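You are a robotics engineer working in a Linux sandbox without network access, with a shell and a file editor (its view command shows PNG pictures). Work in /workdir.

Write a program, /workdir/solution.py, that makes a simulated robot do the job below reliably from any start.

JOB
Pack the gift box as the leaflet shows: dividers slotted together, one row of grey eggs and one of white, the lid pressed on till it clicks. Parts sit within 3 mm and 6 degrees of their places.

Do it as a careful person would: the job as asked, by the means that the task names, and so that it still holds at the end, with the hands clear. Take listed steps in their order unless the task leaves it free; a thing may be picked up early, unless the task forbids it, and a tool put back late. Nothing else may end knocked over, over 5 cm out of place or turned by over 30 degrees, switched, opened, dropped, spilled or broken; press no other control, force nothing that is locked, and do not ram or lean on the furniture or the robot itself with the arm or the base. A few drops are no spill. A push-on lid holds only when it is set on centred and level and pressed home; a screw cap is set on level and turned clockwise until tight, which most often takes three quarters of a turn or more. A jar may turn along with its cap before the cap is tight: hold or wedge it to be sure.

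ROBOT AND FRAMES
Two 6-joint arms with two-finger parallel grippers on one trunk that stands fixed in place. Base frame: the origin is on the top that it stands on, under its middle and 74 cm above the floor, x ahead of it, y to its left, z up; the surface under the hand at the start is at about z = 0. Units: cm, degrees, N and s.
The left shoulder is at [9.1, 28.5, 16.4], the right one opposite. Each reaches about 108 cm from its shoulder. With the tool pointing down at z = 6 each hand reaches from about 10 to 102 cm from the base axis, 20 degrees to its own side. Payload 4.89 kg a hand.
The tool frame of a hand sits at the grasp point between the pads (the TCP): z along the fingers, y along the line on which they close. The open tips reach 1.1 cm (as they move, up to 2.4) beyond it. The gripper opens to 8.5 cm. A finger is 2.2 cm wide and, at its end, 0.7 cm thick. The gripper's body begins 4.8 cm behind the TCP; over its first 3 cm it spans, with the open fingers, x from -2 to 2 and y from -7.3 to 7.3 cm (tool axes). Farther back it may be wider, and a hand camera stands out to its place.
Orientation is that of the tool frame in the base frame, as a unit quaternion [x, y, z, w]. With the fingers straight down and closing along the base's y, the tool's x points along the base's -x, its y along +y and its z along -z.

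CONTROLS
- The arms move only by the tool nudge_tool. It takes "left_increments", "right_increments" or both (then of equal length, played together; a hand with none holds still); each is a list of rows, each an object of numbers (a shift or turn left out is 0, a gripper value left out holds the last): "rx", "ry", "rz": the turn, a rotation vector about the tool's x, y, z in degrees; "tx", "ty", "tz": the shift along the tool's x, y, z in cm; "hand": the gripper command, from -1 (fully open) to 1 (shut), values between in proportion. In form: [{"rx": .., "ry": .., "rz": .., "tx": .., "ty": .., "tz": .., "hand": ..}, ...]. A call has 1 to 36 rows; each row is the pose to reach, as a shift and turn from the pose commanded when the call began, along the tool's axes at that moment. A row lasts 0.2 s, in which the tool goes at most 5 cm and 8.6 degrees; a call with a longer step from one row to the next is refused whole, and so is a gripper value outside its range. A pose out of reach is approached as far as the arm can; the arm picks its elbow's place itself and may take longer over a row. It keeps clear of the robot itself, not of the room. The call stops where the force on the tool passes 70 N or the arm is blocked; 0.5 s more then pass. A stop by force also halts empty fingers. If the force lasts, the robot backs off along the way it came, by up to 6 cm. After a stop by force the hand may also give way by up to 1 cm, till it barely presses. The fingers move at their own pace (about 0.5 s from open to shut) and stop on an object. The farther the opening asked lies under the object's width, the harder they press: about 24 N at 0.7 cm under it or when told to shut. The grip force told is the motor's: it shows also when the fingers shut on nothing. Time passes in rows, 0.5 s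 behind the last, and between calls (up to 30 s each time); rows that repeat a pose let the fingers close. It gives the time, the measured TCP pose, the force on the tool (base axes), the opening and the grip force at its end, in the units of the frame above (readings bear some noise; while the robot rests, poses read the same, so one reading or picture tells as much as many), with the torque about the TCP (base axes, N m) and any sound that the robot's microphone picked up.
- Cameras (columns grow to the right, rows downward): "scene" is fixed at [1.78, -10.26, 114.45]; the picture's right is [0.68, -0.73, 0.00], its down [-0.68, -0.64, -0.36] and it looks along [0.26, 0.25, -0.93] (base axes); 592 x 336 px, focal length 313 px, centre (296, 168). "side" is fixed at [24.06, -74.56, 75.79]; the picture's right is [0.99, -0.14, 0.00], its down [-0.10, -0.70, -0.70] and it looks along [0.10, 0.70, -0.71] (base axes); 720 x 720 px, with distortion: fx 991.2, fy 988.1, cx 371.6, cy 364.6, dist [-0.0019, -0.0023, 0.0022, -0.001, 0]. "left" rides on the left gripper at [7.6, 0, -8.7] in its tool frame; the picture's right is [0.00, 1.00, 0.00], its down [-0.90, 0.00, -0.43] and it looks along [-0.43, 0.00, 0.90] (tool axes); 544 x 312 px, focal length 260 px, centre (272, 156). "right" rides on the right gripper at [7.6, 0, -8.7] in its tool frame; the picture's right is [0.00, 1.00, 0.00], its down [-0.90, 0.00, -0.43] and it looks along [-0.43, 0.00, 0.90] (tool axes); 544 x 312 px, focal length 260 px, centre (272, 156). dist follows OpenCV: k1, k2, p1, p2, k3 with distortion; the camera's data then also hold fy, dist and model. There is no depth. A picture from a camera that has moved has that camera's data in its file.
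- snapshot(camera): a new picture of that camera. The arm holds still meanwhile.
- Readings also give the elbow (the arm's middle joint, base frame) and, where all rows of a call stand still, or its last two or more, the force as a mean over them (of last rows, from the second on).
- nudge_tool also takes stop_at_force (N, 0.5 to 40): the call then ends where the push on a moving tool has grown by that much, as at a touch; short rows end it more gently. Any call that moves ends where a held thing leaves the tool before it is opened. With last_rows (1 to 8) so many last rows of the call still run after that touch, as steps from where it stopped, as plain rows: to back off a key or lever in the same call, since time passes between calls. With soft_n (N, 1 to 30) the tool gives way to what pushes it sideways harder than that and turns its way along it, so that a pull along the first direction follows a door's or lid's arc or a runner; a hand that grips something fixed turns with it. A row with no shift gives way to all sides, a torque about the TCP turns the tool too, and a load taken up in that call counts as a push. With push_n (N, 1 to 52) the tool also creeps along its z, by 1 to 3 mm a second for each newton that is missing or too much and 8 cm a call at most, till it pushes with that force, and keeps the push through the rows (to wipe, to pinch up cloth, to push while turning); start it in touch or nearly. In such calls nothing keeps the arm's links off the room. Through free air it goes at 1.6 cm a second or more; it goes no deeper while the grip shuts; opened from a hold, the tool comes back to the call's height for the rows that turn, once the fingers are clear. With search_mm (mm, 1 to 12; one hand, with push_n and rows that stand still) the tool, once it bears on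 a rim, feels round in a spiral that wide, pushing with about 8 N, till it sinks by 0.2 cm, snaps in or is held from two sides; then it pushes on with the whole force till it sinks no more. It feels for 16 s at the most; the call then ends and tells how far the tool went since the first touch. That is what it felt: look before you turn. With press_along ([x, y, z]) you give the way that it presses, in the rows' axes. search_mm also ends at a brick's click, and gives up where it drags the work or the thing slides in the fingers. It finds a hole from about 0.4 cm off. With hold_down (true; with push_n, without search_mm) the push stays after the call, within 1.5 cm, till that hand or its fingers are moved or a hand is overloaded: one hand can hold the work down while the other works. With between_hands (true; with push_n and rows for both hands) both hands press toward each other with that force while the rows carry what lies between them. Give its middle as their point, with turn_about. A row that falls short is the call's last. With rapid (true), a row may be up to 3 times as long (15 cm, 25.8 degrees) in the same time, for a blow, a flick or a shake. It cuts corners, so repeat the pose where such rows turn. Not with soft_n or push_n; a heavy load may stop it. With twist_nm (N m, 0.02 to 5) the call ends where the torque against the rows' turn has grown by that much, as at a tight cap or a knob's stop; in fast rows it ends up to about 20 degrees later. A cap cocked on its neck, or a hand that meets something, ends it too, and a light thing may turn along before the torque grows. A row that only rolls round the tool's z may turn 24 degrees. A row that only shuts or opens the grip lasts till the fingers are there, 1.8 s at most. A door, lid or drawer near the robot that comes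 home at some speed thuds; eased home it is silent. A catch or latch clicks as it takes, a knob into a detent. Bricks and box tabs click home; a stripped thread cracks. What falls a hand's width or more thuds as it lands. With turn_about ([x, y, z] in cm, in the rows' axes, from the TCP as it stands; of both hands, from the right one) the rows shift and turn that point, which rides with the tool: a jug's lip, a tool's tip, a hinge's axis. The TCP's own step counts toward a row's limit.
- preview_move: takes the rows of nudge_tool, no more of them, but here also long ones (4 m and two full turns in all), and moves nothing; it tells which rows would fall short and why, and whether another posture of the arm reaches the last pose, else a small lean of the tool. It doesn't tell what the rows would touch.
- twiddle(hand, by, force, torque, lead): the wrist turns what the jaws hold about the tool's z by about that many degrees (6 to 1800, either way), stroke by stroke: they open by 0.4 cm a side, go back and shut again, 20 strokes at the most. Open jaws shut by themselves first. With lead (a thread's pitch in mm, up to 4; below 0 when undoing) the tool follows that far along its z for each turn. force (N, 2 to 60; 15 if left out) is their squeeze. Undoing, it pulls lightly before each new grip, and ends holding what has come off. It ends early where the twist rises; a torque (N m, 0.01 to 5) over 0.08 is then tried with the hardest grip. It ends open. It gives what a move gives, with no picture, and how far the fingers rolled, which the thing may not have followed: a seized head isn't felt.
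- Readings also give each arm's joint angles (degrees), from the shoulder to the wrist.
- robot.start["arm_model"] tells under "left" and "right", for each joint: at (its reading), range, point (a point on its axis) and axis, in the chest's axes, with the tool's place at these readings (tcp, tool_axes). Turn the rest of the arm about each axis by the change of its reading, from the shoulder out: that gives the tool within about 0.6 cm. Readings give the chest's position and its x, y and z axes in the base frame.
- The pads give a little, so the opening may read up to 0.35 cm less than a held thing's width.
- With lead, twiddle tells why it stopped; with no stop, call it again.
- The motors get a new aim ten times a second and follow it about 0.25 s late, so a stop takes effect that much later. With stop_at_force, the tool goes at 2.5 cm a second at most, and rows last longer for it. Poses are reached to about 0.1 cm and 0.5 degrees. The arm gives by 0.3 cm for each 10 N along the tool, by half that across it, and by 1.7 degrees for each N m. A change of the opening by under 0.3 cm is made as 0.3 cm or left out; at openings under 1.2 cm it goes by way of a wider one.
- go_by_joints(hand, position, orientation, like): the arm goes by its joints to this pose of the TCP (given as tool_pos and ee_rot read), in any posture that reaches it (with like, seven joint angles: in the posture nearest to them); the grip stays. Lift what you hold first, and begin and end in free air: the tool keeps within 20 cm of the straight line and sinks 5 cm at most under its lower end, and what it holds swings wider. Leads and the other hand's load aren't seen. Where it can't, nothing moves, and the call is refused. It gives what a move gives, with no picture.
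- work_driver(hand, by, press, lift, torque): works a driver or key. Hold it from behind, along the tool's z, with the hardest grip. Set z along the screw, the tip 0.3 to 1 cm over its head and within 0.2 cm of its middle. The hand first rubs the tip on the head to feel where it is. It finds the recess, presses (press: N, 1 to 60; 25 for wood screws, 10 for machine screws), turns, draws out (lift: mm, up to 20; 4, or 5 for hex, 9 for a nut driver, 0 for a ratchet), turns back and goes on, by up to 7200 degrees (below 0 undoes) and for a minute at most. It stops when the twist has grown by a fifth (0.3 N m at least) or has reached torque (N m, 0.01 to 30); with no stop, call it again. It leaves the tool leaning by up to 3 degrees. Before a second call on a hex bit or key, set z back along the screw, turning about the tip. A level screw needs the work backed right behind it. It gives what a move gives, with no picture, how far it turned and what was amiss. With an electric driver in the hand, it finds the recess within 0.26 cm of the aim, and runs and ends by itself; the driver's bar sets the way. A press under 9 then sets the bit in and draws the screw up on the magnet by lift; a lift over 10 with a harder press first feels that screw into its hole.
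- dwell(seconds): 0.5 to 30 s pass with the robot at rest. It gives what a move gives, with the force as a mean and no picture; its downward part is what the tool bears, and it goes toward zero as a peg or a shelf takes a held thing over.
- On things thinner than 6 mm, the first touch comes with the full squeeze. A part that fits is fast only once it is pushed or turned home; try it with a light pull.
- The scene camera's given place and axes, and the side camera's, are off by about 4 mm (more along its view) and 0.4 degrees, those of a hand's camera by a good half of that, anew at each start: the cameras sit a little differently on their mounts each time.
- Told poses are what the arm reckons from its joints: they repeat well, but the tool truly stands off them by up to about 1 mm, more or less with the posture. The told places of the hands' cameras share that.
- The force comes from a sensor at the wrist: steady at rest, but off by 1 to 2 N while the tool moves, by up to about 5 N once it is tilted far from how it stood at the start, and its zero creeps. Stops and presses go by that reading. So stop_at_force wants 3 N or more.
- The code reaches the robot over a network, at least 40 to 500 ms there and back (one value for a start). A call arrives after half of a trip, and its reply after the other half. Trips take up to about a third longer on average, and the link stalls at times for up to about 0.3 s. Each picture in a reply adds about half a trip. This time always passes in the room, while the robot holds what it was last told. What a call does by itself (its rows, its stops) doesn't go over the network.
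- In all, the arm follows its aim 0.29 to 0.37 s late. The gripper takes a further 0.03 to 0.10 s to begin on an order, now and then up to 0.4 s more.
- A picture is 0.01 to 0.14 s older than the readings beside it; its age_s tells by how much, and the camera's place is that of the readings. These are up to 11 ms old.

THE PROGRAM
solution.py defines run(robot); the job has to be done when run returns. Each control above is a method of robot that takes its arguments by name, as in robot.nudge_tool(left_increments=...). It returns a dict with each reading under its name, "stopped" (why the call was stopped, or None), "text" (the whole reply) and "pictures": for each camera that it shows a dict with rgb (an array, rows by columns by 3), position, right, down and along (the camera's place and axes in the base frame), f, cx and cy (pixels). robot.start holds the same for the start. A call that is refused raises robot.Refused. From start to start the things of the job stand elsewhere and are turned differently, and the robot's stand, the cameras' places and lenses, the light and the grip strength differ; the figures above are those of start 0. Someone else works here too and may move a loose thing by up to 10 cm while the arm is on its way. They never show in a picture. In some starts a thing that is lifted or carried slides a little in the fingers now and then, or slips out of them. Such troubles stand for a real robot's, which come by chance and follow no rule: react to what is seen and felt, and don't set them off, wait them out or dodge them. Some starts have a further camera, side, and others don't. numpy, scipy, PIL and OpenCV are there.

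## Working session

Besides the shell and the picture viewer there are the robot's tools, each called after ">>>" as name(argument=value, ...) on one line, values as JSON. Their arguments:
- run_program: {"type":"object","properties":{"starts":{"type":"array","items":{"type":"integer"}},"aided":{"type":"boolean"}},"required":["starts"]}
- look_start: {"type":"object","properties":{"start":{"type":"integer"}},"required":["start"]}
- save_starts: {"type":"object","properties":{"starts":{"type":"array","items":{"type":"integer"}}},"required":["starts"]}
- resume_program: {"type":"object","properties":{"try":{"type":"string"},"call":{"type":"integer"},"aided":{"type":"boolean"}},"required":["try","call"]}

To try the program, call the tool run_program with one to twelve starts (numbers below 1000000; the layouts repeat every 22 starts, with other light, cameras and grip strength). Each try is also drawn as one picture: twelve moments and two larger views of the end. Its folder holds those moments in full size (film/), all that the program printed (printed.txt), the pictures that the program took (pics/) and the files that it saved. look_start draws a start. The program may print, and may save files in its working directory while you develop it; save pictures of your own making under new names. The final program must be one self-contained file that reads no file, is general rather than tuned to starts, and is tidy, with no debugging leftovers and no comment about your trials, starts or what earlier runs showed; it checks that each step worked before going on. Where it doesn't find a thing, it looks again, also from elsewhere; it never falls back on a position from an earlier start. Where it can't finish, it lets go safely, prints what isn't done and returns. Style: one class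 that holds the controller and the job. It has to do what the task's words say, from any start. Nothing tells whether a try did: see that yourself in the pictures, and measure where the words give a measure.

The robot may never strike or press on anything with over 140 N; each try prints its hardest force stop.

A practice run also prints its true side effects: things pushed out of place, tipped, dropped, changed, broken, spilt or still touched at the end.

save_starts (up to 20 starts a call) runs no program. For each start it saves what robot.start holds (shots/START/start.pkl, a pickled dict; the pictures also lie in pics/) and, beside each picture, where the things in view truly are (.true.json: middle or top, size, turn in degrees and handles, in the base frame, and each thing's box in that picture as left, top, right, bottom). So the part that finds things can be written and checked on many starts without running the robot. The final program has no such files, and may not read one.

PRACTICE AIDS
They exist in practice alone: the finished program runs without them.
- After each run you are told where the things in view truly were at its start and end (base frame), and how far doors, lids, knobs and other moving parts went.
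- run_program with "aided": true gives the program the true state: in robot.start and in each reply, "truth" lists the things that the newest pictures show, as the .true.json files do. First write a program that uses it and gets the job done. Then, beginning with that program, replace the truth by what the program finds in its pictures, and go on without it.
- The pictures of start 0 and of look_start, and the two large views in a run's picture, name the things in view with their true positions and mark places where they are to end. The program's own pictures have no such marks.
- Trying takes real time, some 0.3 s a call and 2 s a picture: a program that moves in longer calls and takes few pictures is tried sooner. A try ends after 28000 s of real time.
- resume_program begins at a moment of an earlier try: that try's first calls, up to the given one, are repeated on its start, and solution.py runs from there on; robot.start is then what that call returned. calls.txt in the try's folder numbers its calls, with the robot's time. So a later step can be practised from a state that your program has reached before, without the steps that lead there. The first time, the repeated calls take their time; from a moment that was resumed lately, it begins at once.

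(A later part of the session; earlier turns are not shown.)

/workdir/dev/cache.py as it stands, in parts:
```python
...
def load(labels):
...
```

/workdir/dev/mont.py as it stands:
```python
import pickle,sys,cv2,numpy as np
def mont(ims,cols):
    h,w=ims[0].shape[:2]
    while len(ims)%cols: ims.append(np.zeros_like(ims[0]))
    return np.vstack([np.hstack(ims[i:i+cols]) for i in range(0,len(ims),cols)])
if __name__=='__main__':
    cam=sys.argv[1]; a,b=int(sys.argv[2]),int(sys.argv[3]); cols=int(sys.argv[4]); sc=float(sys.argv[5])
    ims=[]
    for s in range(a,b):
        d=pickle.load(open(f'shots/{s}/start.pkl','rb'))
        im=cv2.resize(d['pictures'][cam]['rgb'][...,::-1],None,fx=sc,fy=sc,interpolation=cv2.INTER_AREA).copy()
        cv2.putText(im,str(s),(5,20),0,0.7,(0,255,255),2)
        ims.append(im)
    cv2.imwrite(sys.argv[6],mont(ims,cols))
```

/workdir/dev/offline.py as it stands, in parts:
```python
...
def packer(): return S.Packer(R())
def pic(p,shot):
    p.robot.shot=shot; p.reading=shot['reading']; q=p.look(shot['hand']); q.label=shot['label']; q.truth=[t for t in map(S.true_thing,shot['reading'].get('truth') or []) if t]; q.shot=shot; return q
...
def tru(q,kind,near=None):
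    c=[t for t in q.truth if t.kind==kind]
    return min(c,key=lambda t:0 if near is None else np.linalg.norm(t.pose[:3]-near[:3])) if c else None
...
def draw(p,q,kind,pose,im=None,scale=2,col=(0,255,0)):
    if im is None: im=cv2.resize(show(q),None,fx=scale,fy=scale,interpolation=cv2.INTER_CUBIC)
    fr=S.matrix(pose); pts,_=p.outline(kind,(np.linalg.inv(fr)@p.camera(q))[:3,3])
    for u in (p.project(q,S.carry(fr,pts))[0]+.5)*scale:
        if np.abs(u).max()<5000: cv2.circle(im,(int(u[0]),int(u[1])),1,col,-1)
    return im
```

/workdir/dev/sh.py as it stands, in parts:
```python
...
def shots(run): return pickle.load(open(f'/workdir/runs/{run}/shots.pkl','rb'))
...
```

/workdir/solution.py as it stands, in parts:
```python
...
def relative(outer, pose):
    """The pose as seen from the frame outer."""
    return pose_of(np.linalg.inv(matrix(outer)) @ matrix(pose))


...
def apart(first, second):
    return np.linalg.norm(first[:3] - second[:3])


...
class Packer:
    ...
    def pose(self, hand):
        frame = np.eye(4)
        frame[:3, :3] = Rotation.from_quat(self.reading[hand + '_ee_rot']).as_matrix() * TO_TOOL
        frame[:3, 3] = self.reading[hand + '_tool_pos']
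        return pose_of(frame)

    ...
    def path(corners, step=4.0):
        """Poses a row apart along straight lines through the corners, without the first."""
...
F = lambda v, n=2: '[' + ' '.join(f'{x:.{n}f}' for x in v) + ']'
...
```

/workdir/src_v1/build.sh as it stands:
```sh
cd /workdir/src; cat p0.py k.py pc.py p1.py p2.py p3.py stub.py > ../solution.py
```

```bash
cd /workdir && cat src/p4.py src/dbg.py src/build.sh
```

```text
    # ------------------------------------------------------------------ taking

    def follow_thing(self, plan):
        """Looks at the thing to be taken; tells how far the pose for grasping it has moved."""
        thing, before = plan.thing, compose(plan.thing.pose, plan.grip)
        if not self.track([self.look(plan.hand)], thing, LYING[thing.kind]):
            self.things = [t for t in self.things if t is not thing]
            raise RuntimeError(f'the {NAMES[thing.kind]} is no longer where it was seen')
        change = relative(before, compose(thing.pose, plan.grip))
        return max(np.linalg.norm(change[:3]), abs(change[3]) / 15)

    def approach(self, things, spot):
        """Chooses what to take and how, and brings the open hand over it."""
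        for _ in range(4):
            plan = self.choose(things, spot)
            self.active, grasp = plan.hand, compose(plan.thing.pose, plan.grip)
            self.failed.append((plan.hand, grasp))
            self.set_grip(plan.hand, plan.width + plan.play)
            self.travel(plan.hand, backed(grasp, HOVER), [grasp])
            if self.follow_thing(plan) < 0.8:
                return plan
            self.failed.pop()
        raise RuntimeError(f'the {NAMES[things[0].kind]} does not keep its place')

    def grasp(self, plan):
        """Goes down over a thing, makes sure that it is still there, and shuts the hand on it."""
        hand, thing = plan.hand, plan.thing
        self.straight(hand, backed(compose(thing.pose, plan.grip), 4.5), stop_at_force=8)
        if self.follow_thing(plan) > 1.5:
            raise RuntimeError(f'the {NAMES[thing.kind]} was moved')
        grasp = compose(thing.pose, plan.grip)
        self.straight(hand, backed(grasp, 3.5), stop_at_force=8)
        self.straight(hand, grasp, 0.5, stop_at_force=4)
        if apart(self.pose(hand), grasp) > 0.5:
            raise RuntimeError(f'something is in the way beside the {NAMES[thing.kind]}')
        if self.follow_thing(plan) > 0.8:
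            raise RuntimeError(f'the {NAMES[thing.kind]} was moved')
        self.set_grip(hand, 0)
        if not 0.55 * plan.width < self.opening(hand) < 1.1 * plan.width + 0.2:
            self.set_grip(hand, plan.width + plan.play)
            raise RuntimeError(f'the {hand} hand did not get hold of the {NAMES[thing.kind]}')
        grip = relative(self.pose(hand), thing.pose) * (1, 0, 1, 1, 1, 1)
        if thing.kind not in EGGS:
            grip[3::2] = 90 * np.round(grip[3::2] / 90)
        self.load[hand] = SimpleNamespace(kind=thing.kind, grip=grip, width=self.opening(hand), origin=self.pose(hand))
        self.things = [t for t in self.things if t is not thing]

    def pick(self, things, spot):
        """Takes up one of some things so that it can go to a spot; tells which hand holds it."""
        plan = self.approach(things, spot)
        self.grasp(plan)
        self.failed.pop()
        start = self.pose(plan.hand)
        self.follow(plan.hand, self.path([start, raised(start, 3), raised(backed(start, 5), 3)], 2))
        return plan.hand if plan.direct else self.hand_over(plan.hand)

    def held(self, hand):
        load = self.load[hand]
        return SimpleNamespace(kind=load.kind, pose=compose(self.pose(hand), load.grip))

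    def meetings(self, giver):
        """Poses of a divider in the air, each with a grip for the other hand, the best first."""
        taker, load = OTHER[giver], self.load[giver]
        plates = np.array([(x, y, 24, yaw, 0, roll) for x in (26, 33, 40) for y in (-12, 0, 12)
                           for yaw in range(0, 360, 30) for roll in (-90, -55, -35, 35, 55, 90)])
        gives, meetings = compose(plates, inverse(load.grip)), []
        along, height, _ = HOLDS[load.kind]
        for flip in (0, 180):
            grip = compose((0, 0, 0, flip, 0, 0), (along, 0, height, 0, 0, 0))
            takes = compose(plates, grip)
            room = [self.own_room(giver, gives, 4, load, FREE_HEIGHT), self.own_room(giver, backed(gives, HOVER), 4)]
            for poses in (takes, backed(takes, HOVER)):
                between = sphere_gaps(self.arm(taker, poses, 3)[0], RADII, self.arm(giver, gives, 3)[0], RADII)
                room += [self.own_room(taker, poses, 3, None, FREE_HEIGHT), between - 2]
            upright = np.minimum(matrix(gives)[:, 2, 2], matrix(takes)[:, 2, 2])
            merit = np.minimum(room, 2).min(0) + np.minimum(room, 6).mean(0) / 2 + 3 * upright
            meetings += zip(merit, gives, [grip] * len(gives))
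        return [(give, grip) for _, give, grip in sorted(meetings, key=lambda meeting: -meeting[0])[:6]]

    def hand_over(self, giver):
        """Passes a divider to the other hand, which takes it by its faces, the right way up."""
        taker, load = OTHER[giver], self.load[giver]
        self.set_grip(taker, 3)
        for give, grip in self.meetings(giver):
            self.travel(taker, self.rests(taker)[0]) if False else None
            if self.reach(giver, give) and self.reach(taker, backed(compose(self.held(giver).pose, grip), HOVER)):
                break
        else:
            raise RuntimeError('the hands cannot meet')
        for distance in (5, 0):
            plate = self.held(giver)
            if not self.track([self.look(hand) for hand in HANDS], plate, FALLEN):
                raise RuntimeError(f'the {NAMES[load.kind]} is not seen in the {giver} hand')
            load.grip = relative(self.pose(giver), plate.pose)
            if self.straight(taker, backed(compose(plate.pose, grip), distance), 1, stop_at_force=5):
                raise RuntimeError('the hands touched')
        self.set_grip(taker, 0)
        if not 0.15 < self.opening(taker) < 0.5:
            self.set_grip(taker, 3)
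            raise RuntimeError(f'the {taker} hand did not get hold of the {NAMES[load.kind]}')
        self.load[giver] = None
        self.load[taker] = SimpleNamespace(kind=load.kind, grip=inverse(grip), width=self.opening(taker), origin=None)
        self.active = taker
        self.set_grip(giver, load.width + 1.5)
        self.straight(giver, backed(self.pose(giver), HOVER))
        return taker

    # ----------------------------------------------------------------- placing

    def putting(self, hand, spot):
        """The pose of a hand whose load is at a spot of the box."""
        return compose(compose(self.box.pose, spot), inverse(self.load[hand].grip))

    def measure(self, hand, side_view):
        """Measures how a load sits in its hand and where the box lies under it. A side view from
        the other hand is tied in by what both cameras see: the box, or the lid that covers it."""
        held, own = self.held(hand), [self.look(hand)]
        if held.kind == 'lid':
            found = self.track(own, held, HELD['lid'])
            tie = SimpleNamespace(kind='lid', pose=held.pose)
        else:
            self.find_box(own)
            tie = SimpleNamespace(kind='box', pose=self.box.pose)
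        reference = tie.pose
        if side_view and self.track(side_view, tie, LYING[tie.kind]):
            side_view[0].pose = compose(reference, relative(tie.pose, side_view[0].pose))
        if held.kind != 'lid':
            found = self.track(own + side_view, held, HELD[held.kind])
        elif side_view:
            self.find_box(side_view)
        if not found:
            raise RuntimeError(f'the {NAMES[held.kind]} is not seen in the {hand} hand')
        self.load[hand].grip = relative(self.pose(hand), held.pose)

    def align(self, hand, spot):
        """Brings a load to rest just over a spot."""
        kind, other = self.load[hand].kind, OTHER[hand]
        side_view = []
        for _ in range(3):
            goal = self.putting(hand, spot)
            self.travel(hand, raised(goal, 8), [goal])
            if kind not in EGGS:
                place = raised(compose(self.box.pose, spot), 3)
                yaws = place[3] + np.add.outer((90, 270), (0, -20, 20, -40, 40)).ravel()
                side_view = self.view(other, place, 32, yaws, (-30, -20, -40, -8))
            self.measure(hand, side_view)
            if apart(self.putting(hand, spot), goal) < 2:
                break
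        for _ in range(3):
            goal = self.putting(hand, spot)
            self.straight(hand, raised(goal, 2.4 if kind == 'lid' else 3.7), stop_at_force=8)
            self.measure(hand, [self.look(other)] if side_view and kind != 'lid' else [])
            if apart(self.putting(hand, spot), goal) < 0.25:
                break

    def hook_in(self, hand, spot):
        """Leads the end of the long divider that the camera sees between its ribs and up to the
        wall, so that the other end is sure to clear the wall too."""
        end = -np.sign(np.cos(np.radians(self.load[hand].grip[3])))
        corner = np.array([9.25 * end, 0, -1.4, 0, 0, 0])
        for inward, height, slope in ((0.25, 3.5, 5), (0.25, 2.15, 5), (-0.15, 2.15, 5), (-0.15, 2.15, 0)):
            tilted = compose(corner + (-inward * end, 0, height, 0, slope * end, 0), -corner)
            if self.straight(hand, self.putting(hand, compose(spot, tilted)), 0.4, stop_at_force=6):
                return False
        return True

    def lower(self, hand, spot):
        """Lowers a load into a spot; tells whether it went home."""
        kind, goal = self.load[hand].kind, self.putting(hand, spot)
        if kind == 'long':
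            if not self.hook_in(hand, spot):
                return False
        else:
            self.straight(hand, np.r_[goal[:2], self.pose(hand)[2], goal[3:]])
        if kind in EGGS:
            tips = (self.arm(hand, goal, self.opening(hand))[0][0, FINGERS:, 2] - RADII[FINGERS:]).min()
            goal = raised(goal, max(RIM - tips, 0))
            self.straight(hand, goal, 0.5, stop_at_force=5)
            return self.pose(hand)[2] - goal[2] < 0.6
        self.clicked = False
        self.straight(hand, raised(goal, -0.3), 0.3, stop_at_force=6)
        if self.pose(hand)[2] - goal[2] > 0.9:
            return False
        self.rise(hand, -1.8, 0.2, stop_at_force=28 if kind == 'lid' else 12)
        return self.clicked if kind == 'lid' else self.pose(hand)[2] - goal[2] < 0.35

    def let_go(self, hand):
        self.things.append(self.held(hand))
        load, self.load[hand] = self.load[hand], None
        self.set_grip(hand, load.width + (0.6 if load.kind in EGGS else 1.3))
        self.rise(hand, 8)

    def place(self, hand, spot):
        """Puts a load into a spot, either way round, and lets go."""
        def comfort(way):
            goal = self.putting(hand, way)
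            room = self.spare_room(hand, [goal, raised(goal, 8)], self.opening(hand), self.load[hand]).min()
            return min(room, 1.5) - abs(wrap(goal[3] - self.pose(hand)[3])) / 400

        spot = max(spot, compose(spot, HALF_TURN), key=comfort)
        for x, y in ((0, 0), (0, 0), (0.1, 0.08), (-0.1, -0.08), (-0.1, 0.08), (0.1, -0.08)):
            self.align(hand, spot)
            if self.lower(hand, compose(spot, (x, y, 0, 0, 0, 0))):
                return self.let_go(hand)
            self.rise(hand, 4, 1)
        raise RuntimeError(f'the {NAMES[self.load[hand].kind]} does not go into its place')

    # ----------------------------------------------------------------- the job

    def loose(self, kind, place=None, distance=np.inf):
        return [t for t in self.things if t.kind == kind and (place is None or apart(t.pose, place) < distance)]

    def seated(self, kind, spot):
        """Whether a part sits rightly in a spot, as seen from two sides."""
        for thing in self.loose(kind, compose(self.box.pose, spot), 1.5):
            pitches = (12, 0, 25) if kind in EGGS else (-12, 0, 12, 25)
            pictures = self.look_around(thing.pose, 26, thing.pose[3] + np.array([90, 270]), pitches)
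            if kind != 'lid':
                self.find_box(pictures)
            if not self.track(pictures, thing, LYING[kind] if kind in EGGS else FALLEN):
                raise RuntimeError(f'the {NAMES[kind]} is not seen where it was put')
            x, y, z, yaw, pitch, _ = relative(compose(self.box.pose, spot), thing.pose)
            yaw = abs(wrap(yaw, 180))
            if kind in EGGS:
                right = np.hypot(x, y) < 0.27 and z < 0.6 and yaw < 4.5
            else:
                right = np.hypot(x, y) < 0.4 and z < 0.3 and yaw < 3 and abs(pitch) < 2.5
            if right and (kind != 'lid' or self.clicked):
                self.things = [t for t in self.things if t is not thing]
                return True
        return False

    def install(self, kind, spot):
        """Fetches a part and puts it into a spot. One that lies wrongly there is taken first."""
        def candidates():
            return self.loose(kind, compose(self.box.pose, spot), 4.4 if kind in EGGS else 11) or self.loose(kind)

        if not candidates():
            self.survey()
        things = candidates()
        if things and kind in DIVIDERS:
            first = things[0].pose
            self.study(first)
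            things = sorted(candidates(), key=lambda t: apart(t.pose, first))[:1]
        if not things:
            raise RuntimeError(f'no {NAMES[kind]} is seen')
        self.place(self.pick(things, spot), spot)

    def free_hands(self):
        """Sets down what a hand still holds, and lifts the hands clear."""
        for hand in HANDS:
            if self.pose(hand)[2] < 14:
                self.rise(hand, 16 - self.pose(hand)[2])
        for hand in HANDS:
            if self.load[hand]:
                self.set_down(hand)

    def set_down(self, hand):
        origin = self.load[hand].origin
        self.travel(hand, raised(origin, 8), [origin])
        self.straight(hand, origin, 0.5, stop_at_force=4)
        self.let_go(hand)

    def fill(self, kind, spot):
        """Sees to it that a spot holds its part; tells whether it does."""
        self.spot, troubled = (kind, spot), False
        for _ in range(10):
            try:
                if troubled:
                    self.free_hands()
                    if not self.uncalibrated:
                        self.study(self.pose(self.active))
                troubled = False
                if self.uncalibrated:
                    self.survey()
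                if self.seated(kind, spot):
                    self.packed.add((kind, spot))
                    return True
                self.install(kind, spot)
            except (RuntimeError, self.robot.Refused) as setback:
                print(f'Setback: {setback}.')
                troubled = True
        return False

    def pack(self):
        for hand in HANDS:
            self.rise(hand, 38 - self.pose(hand)[2], 4)
        for kind, spot in SPOTS:
            if not self.fill(kind, spot):
                print('Not done:', ', '.join(NAMES[k] for k, s in SPOTS if (k, s) not in self.packed))
                break
        self.free_hands()


def run(robot):
    Packer(robot).pack()


# ---- debugging layer (not part of the final program)
import pickle, traceback, time
KIND = {'long divider': 'long', 'short divider': 'short', 'grey duck egg': 'grey', 'white duck egg': 'white', 'clear lid': 'lid', 'gift box': 'box', 'leaflet': 'leaflet'}
def true_thing(t):
    k = KIND.get(t['name'])
    if k is None: return None
    p = np.r_[t['centre'], t['yaw'], 0, 0].astype(float)
    if k == 'box': p[2] -= 1.7
    if k == 'lid': p[2] -= 3.1
    if k in EGGS and p[2] < 2.35: p[2] = 2.25
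    if k == 'leaflet': p = compose(p + (0, 0, -p[2], 90, 0, 0), (-9.65, 0, 0, 0, 0, 0))
    return SimpleNamespace(kind=k, pose=p, tilt=t['tilt'])
class Spy:
    def __init__(s, robot): s.r = robot; s.start = robot.start; s.Refused = robot.Refused; s.calls = 0
    def snapshot(s, camera): s.calls += 1; s.last = s.r.snapshot(camera=camera); return s.last
    def nudge_tool(s, **k): s.calls += 1; return s.r.nudge_tool(**k)
    def preview_move(s, **k): s.calls += 1; return s.r.preview_move(**k)
F = lambda v, n=2: '[' + ' '.join(f'{x:.{n}f}' for x in v) + ']'
class Logged(Packer):
    def __init__(self, robot):
        super().__init__(Spy(robot)); self.shots = []; self.log = open('log.txt', 'w'); self.stack = []; self.truth = []; self.fits = []
    def say(self, *a): print(f"{self.reading['time']:6.1f} c{self.robot.calls} p{len(self.shots) - 1}", *a, file=self.log, flush=True)
    def look(self, hand):
        q = super().look(hand); r = self.robot.last
        p = dict(r['pictures'][hand]); p['png'] = cv2.imencode('.png', p.pop('rgb'))[1]
        q.truth = self.truth = [t for t in map(true_thing, r.get('truth') or []) if t]; q.index = len(self.shots)
        p.update(label='/'.join(self.stack[-2:]), hand=hand, reading={**{k: v for k, v in self.reading.items() if k not in ('pictures', 'text')}, 'truth': r.get('truth')},
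                 load=self.load[hand] and (self.load[hand].kind, self.load[hand].grip), loads={h: l and vars(l).copy() for h, l in self.load.items()}, tint=self.tint[hand])
        self.shots.append(p); return q
    def error(self, kind, pose, pictures=None):
        T = [t for t in ([t for p in pictures for t in p.truth] if pictures else self.truth) if t.kind == kind]
        if not T: return ''
        t = min(T, key=lambda t: apart(t.pose, pose)); tp = t.pose.copy(); tp[3] = pose[3] + wrap(tp[3] - pose[3], 180)
        return 'err ' + F(relative(tp, pose)[:4]) + f' tilt {t.tilt}'
    def track(self, pictures, thing, freedom):
        before = thing.pose.copy(); ok = super().track(pictures, thing, freedom); pose, support = self.last_fit
        self.fits.append(dict(pics=[p.index for p in pictures], poses=[p.pose for p in pictures], kind=thing.kind, before=before, freedom=freedom, pose=pose, support=support, mount=dict(self.mount), where='/'.join(self.stack[-2:])))
        self.say('   ', '/'.join(self.stack[-2:]), thing.kind, f'n{len(pictures)}', 'OK' if ok else 'NO', f'{support:.2f}', F(pose, 1), self.error(thing.kind, pose, pictures)); return ok
    def best_fit(self, *a, **k):
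        self.last_fit = super().best_fit(*a, **k); return self.last_fit
    def nudge(self, hand, rows, **o):
        r = super().nudge(hand, rows, **o)
        if r or self.reading.get('heard'): self.say('    stop', self.stack[-1:], hand, o, F(self.pose(hand)), self.reading.get('heard', ''), '' if not r or 'as much as was asked' in r else r[:110])
        return r
def wrapped(name, after=None):
    def method(self, *a, **k):
        self.stack.append(name); t0 = time.process_time()
        try:
            r = getattr(Packer, name)(self, *a, **k)
            if after: self.say(name, after(self, r, *a), f'cpu {time.process_time() - t0:.0f}')
            return r
        except (RuntimeError, self.robot.Refused) as e:
            if not hasattr(e, 'told'): e.told = 1; self.say('SETBACK in', self.stack, e)
            raise
        finally: self.stack.pop()
    setattr(Logged, name, method)
for name in ('study', 'measure', 'align', 'approach', 'free_hands', 'set_down', 'hook_in'): wrapped(name)
wrapped('survey', lambda s, r: F(s.leaflet.pose, 1) if s.leaflet else 'NO LEAFLET')
wrapped('calibrate', lambda s, r, h: f'{h} {F(s.box.pose)} {s.error("box", s.box.pose)} {F(pose_of(s.mount[h]))}')
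wrapped('take_stock', lambda s, r, p: ''.join(f'\n        {t.kind} {F(t.pose, 1)} {s.error(t.kind, t.pose, p)}' for t in s.things))
wrapped('choose', lambda s, r, *a: f'{r.thing.kind} {r.hand} grip {F(r.grip, 1)} play {r.play} cost {r.cost:.1f} direct {r.direct}')
wrapped('grasp', lambda s, r, p: f'opening {s.opening(p.hand)} {F(s.load[p.hand].grip)}')
wrapped('hand_over', lambda s, r, h: f'{F(s.pose(h), 0)} {F(s.pose(r), 0)}')
wrapped('lower', lambda s, r, h, spot: f'{r} off {F(relative(compose(s.box.pose, spot), s.held(h).pose))}')
wrapped('seated', lambda s, r, k, spot: f'{k} {r}')
wrapped('fill', lambda s, r, k, spot: f'======== {k} {spot[:2]} {r}')
def run(robot):
    p = Logged(robot)
    try: p.pack()
    finally: pickle.dump(p.shots, open('shots.pkl', 'wb')); pickle.dump(p.fits, open('fits.pkl', 'wb'))
cd /workdir/src; cat p0.py k.py pc.py p1.py p2.py p3.py p4.py $@ > ../solution.py
```

```bash
cd /workdir && cat dev/offline.py dev/sh.py && python - <<'E'
import pickle,numpy as np,sys
sys.path.insert(0,'.')
import solution as S
sh=pickle.load(open('runs/010_start0/shots.pkl','rb'))
for i in (26,40,73,77,78,79,80,83,88,99,100,101,102,105,110,121,122,123,124,127,130,140,len(sh)-1):
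    T=[t for t in map(S.true_thing,sh[i]['reading']['truth']) if t]
    b=[t for t in T if t.kind=='box']
    if not b: continue
    print(i,sh[i]['label'],S.F(b[0].pose[[0,1,3]],1),*[t.kind+S.F(S.relative(b[0].pose,t.pose)[:4],2) for t in T if t.kind not in('box','leaflet','lid') and S.apart(t.pose,b[0].pose)<12])
E
sed -n '370,378p' runs/010_start0/calls.txt | cut -c1-250
```

```text
import sys,pickle,glob,time,cv2; sys.path[:0]=['/workdir','/workdir/dev']
import numpy as np
from types import SimpleNamespace as NS
import solution as S
from sh import shots,bgr
from mont import mont
np.set_printoptions(suppress=True,linewidth=200,precision=2)
RUNS=[r.split('/')[-2] for r in sorted(glob.glob('/workdir/runs/*/shots.pkl')) if not r.split('/')[-2].startswith('007')]
class R:
    def __init__(s): s.start=pickle.load(open('/workdir/shots/0/start.pkl','rb'))
    def snapshot(s,camera): return {'pictures':{camera:dict(s.shot,rgb=cv2.imdecode(s.shot['png'],1))}}
def packer(): return S.Packer(R())
def pic(p,shot):
    p.robot.shot=shot; p.reading=shot['reading']; q=p.look(shot['hand']); q.label=shot['label']; q.truth=[t for t in map(S.true_thing,shot['reading'].get('truth') or []) if t]; q.shot=shot; return q
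def show(q,scale=1): return np.clip(q.rgb[...,::-1]*scale,0,255).astype(np.uint8).copy()
def err(pose,t,period=180):
    tp=t.pose.copy(); tp[3]=pose[3]+S.wrap(tp[3]-pose[3],period); return S.relative(tp,pose)
def tru(q,kind,near=None):
    c=[t for t in q.truth if t.kind==kind]
    return min(c,key=lambda t:0 if near is None else np.linalg.norm(t.pose[:3]-near[:3])) if c else None
def calibrated(run,verbose=False):
    p=packer(); sh=shots(run)
    for hand in S.HANDS:
        for s in sh:
            if s['label']=='survey' and s['hand']==hand:
                q=pic(p,s); p.leaflet=tru(q,'leaflet') or p.leaflet
        Q=[pic(p,s) for s in sh if s['label'].startswith('cal') and s['hand']==hand]
        if not Q: continue
        t=tru(Q[0],'box'); m0=p.mount[hand].copy()
        f,s=p.fit(Q,'box',t.pose+(.3,-.3,0,1,0,0),(1,1,0.05,5,0,0),camera_freedom=0.4)
        if verbose: print(run,hand,len(Q),'box',err(f,t)[:4],'%.2f'%s,'mount',S.pose_of(np.linalg.inv(m0)@p.mount[hand]),[ (p.fit([q],'box',f,(1,1,0,5,0,0))[0]-f)[[0,1,3]] for q in Q[:2]])
    return p,sh
def draw(p,q,kind,pose,im=None,scale=2,col=(0,255,0)):
    if im is None: im=cv2.resize(show(q),None,fx=scale,fy=scale,interpolation=cv2.INTER_CUBIC)
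    fr=S.matrix(pose); pts,_=p.outline(kind,(np.linalg.inv(fr)@p.camera(q))[:3,3])
    for u in (p.project(q,S.carry(fr,pts))[0]+.5)*scale:
        if np.abs(u).max()<5000: cv2.circle(im,(int(u[0]),int(u[1])),1,col,-1)
    return im
import sys,pickle,cv2,numpy as np
sys.path.insert(0,'/workdir/dev')
from mont import mont
def shots(run): return pickle.load(open(f'/workdir/runs/{run}/shots.pkl','rb'))
def bgr(p): return cv2.imdecode(p['png'],1)[...,::-1].copy()
if __name__=='__main__':
    out,cols,sc=sys.argv[1],int(sys.argv[2]),float(sys.argv[3]); ims=[]
    for a in sys.argv[4:]:
        run,idx=a.split(':'); s=shots(run)
        if not idx: print(run,' '.join(f"{i}:{p['label']}" for i,p in enumerate(s))); continue
        for i in idx.split(','):
            for p in ([s[int(i)]] if i.isdigit() else [p for p in s if p['label']==i]):
                im=cv2.resize(bgr(p),None,fx=sc,fy=sc,interpolation=cv2.INTER_AREA if sc<1 else cv2.INTER_CUBIC); cv2.putText(im,f"{run[4:]} {i} {p['label']}",(4,14),0,.45,(0,255,255),1); ims.append(im)
    if ims: cv2.imwrite(out,mont(ims,cols))
26 fill/seated [30.4 0.3 103.0] long[0.00 0.00 1.80 180.00]
40 fill/seated [30.5 0.3 103.0] long[0.10 -0.02 1.80 180.00] short[-3.20 -0.08 1.80 89.00]
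73 fill/seated [30.5 0.3 103.0] long[-0.10 0.02 1.80 180.00] short[-3.18 0.02 1.80 89.00] short[3.10 0.10 1.80 90.00]
77 align/measure [30.5 0.3 103.0] long[-0.10 0.02 1.80 180.00] short[-3.18 0.02 1.80 89.00] short[3.10 0.10 1.80 90.00]
78 align/measure [30.5 0.3 103.0] long[-0.10 0.02 1.80 180.00] short[-3.18 0.02 1.80 89.00] short[3.10 0.10 1.80 90.00] grey[-6.38 2.60 6.40 0.00]
79 fill/seated [30.5 0.3 103.0] long[-0.10 0.02 1.80 180.00] short[-3.18 0.02 1.80 89.00] short[3.10 0.10 1.80 90.00] grey[-6.26 2.68 2.70 3.00]
80 fill/seated [30.5 0.3 103.0] long[-0.10 0.02 1.80 180.00] short[-3.18 0.02 1.80 89.00] short[3.10 0.10 1.80 90.00] grey[-6.26 2.68 2.70 3.00]
83 fill/grasp [30.5 0.3 103.0] long[-0.10 0.02 1.80 180.00] short[-3.18 0.02 1.80 89.00] short[3.10 0.10 1.80 90.00] grey[-6.26 2.68 2.70 3.00]
88 fill/seated [30.2 0.3 105.0] long[-0.03 -0.10 1.80 180.00] short[-3.20 0.03 1.80 89.00] short[3.20 -0.03 1.80 90.00] grey[-6.24 2.60 2.70 3.00]
99 align/measure [30.2 0.3 105.0] long[-0.03 -0.10 1.80 180.00] short[-3.20 0.03 1.80 89.00] short[3.20 -0.03 1.80 90.00] grey[-6.24 2.60 2.70 3.00]
100 align/measure [30.2 0.3 105.0] long[-0.03 -0.10 1.80 180.00] short[-3.20 0.03 1.80 89.00] short[3.20 -0.03 1.80 90.00] grey[6.18 2.59 6.60 -0.00] grey[-6.24 2.60 2.70 3.00]
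101 fill/seated [30.2 0.3 105.0] long[-0.03 -0.10 1.80 180.00] short[-3.20 0.03 1.80 89.00] short[3.20 -0.03 1.80 90.00] grey[6.15 2.49 2.70 -2.00] grey[-6.24 2.60 2.70 3.00]
102 fill/seated [30.2 0.3 105.0] long[-0.03 -0.10 1.80 180.00] short[-3.20 0.03 1.80 89.00] short[3.20 -0.03 1.80 90.00] grey[6.15 2.49 2.70 -2.00] grey[-6.24 2.60 2.70 3.00]
105 fill/grasp [30.2 0.3 105.0] long[-0.03 -0.10 1.80 180.00] short[-3.20 0.03 1.80 89.00] short[3.20 -0.03 1.80 90.00] grey[6.15 2.49 2.70 -2.00] grey[-6.24 2.60 2.70 3.00]
110 fill/seated [30.2 0.3 104.0] long[0.00 0.00 1.80 180.00] short[-3.20 -0.03 1.80 90.00] short[3.08 -0.05 1.80 90.00] grey[6.21 2.57 2.70 -2.00] grey[-6.23 2.69 2.70 3.00]
121 align/measure [30.2 0.3 104.0] long[0.00 0.00 1.80 180.00] short[-3.20 -0.03 1.80 90.00] short[3.08 -0.05 1.80 90.00] grey[-0.05 2.69 10.50 178.00] grey[6.21 2.57 2.70 -2.00] grey[-6.23 2.69 2.70 3.00]
122 align/measure [30.2 0.3 104.0] long[0.00 0.00 1.80 180.00] short[-3.20 -0.03 1.80 90.00] short[3.08 -0.05 1.80 90.00] grey[-0.17 2.62 6.60 180.00] grey[6.21 2.57 2.70 -2.00] grey[-6.23 2.69 2.70 3.00]
123 fill/seated [30.2 0.3 104.0] long[-0.12 -0.07 1.80 180.00] short[-3.30 -0.00 1.80 93.00] short[3.08 -0.05 1.80 90.00] grey[-0.37 2.67 2.70 -178.00] grey[6.21 2.57 2.70 -2.00] grey[-6.23 2.69 2.70 3.00]
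124 fill/seated [30.2 0.3 104.0] long[-0.12 -0.07 1.80 180.00] short[-3.30 -0.00 1.80 93.00] short[3.08 -0.05 1.80 90.00] grey[-0.37 2.67 2.70 -178.00] grey[6.21 2.57 2.70 -2.00] grey[-6.23 2.69 2.70 3.00]
127 fill/grasp [30.2 0.3 104.0] long[-0.12 -0.07 1.80 180.00] short[-3.30 -0.00 1.80 93.00] short[3.08 -0.05 1.80 90.00] grey[-0.37 2.67 2.70 -178.00] grey[6.21 2.57 2.70 -2.00] grey[-6.23 2.69 2.70 3.00]
130 fill/study [30.2 0.3 104.0] long[-0.02 -0.10 1.80 180.00] short[-3.20 -0.03 1.80 92.00] short[3.10 0.05 1.80 90.00] grey[-0.37 2.67 2.70 -178.00] grey[6.21 2.57 2.70 -1.00] grey[-6.26 2.59 2.70 3.00]
140 fill/seated [30.2 0.3 104.0] long[-0.10 0.02 1.80 180.00] short[-3.20 -0.03 1.80 92.00] short[3.10 0.05 1.80 90.00] grey[-0.37 2.67 2.70 -178.00] grey[6.21 2.57 2.70 -1.00] grey[-6.23 2.69 2.70 3.00]
191 fill/grasp [30.2 0.3 106.0] long[0.00 0.00 1.80 -180.00] short[-3.10 0.06 1.80 90.00] short[3.13 0.04 1.80 90.00] grey[-0.27 2.68 2.70 -179.00] grey[6.25 2.58 2.70 -2.00] grey[-6.19 2.71 2.70 2.00]
370 923.0 s snapshot
371 926.8 s nudge_tool
372 927.0 s snapshot
373 929.0 s nudge_tool
374 931.9 s nudge_tool
375 932.2 s snapshot
376 938.3 s nudge_tool
377 939.7 s nudge_tool
378 942.2 s nudge_tool
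```

```bash
cd /workdir && cat > dev/fitshow.py <<'E'
import sys; sys.path.insert(0,'/workdir/dev')
from offline import *
def load(run): return shots(run), pickle.load(open(f'/workdir/runs/{run}/fits.pkl','rb'))
def replay(p,sh,f):
    p.mount={h:m.copy() for h,m in f['mount'].items()}; Q=[]
    for i,pose in zip(f['pics'],f['poses']):
        s=sh[i]; p.tint[s['hand']]=s['tint']; p.load={h:l and NS(**l) for h,l in s['loads'].items()}
        q=pic(p,s); q.pose=pose; Q.append(q)
    return Q
if __name__=='__main__':
    out,cols,sc=sys.argv[1],int(sys.argv[2]),float(sys.argv[3]); ims=[]; p=packer()
    for a in sys.argv[4:]:
        run,kind,idx=a.split(':'); sh,fits=load(run)
        for i in map(int,idx.split(',')):
            for f in [f for f in fits if f['kind']==kind and f['pics'][-1]==i][-1:]:
                for q,j in zip(replay(p,sh,f),f['pics']):
                    im=draw(p,q,kind,f['pose'],scale=sc); t=tru(q,kind,f['pose'])
                    if t is not None and t.tilt<2: draw(p,q,kind,t.pose,im,scale=sc,col=(255,0,255))
                    cv2.putText(im,f"{run[4:]} p{j} {f['where']} {f['support']:.2f}",(4,14),0,.45,(0,255,255),1); ims.append(im)
    cv2.imwrite(out,mont(ims,cols))
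E
python dev/fitshow.py /tmp/a.png 2 1.6 010_start0:short:44,46,47,34
```

```text
(no output)
```

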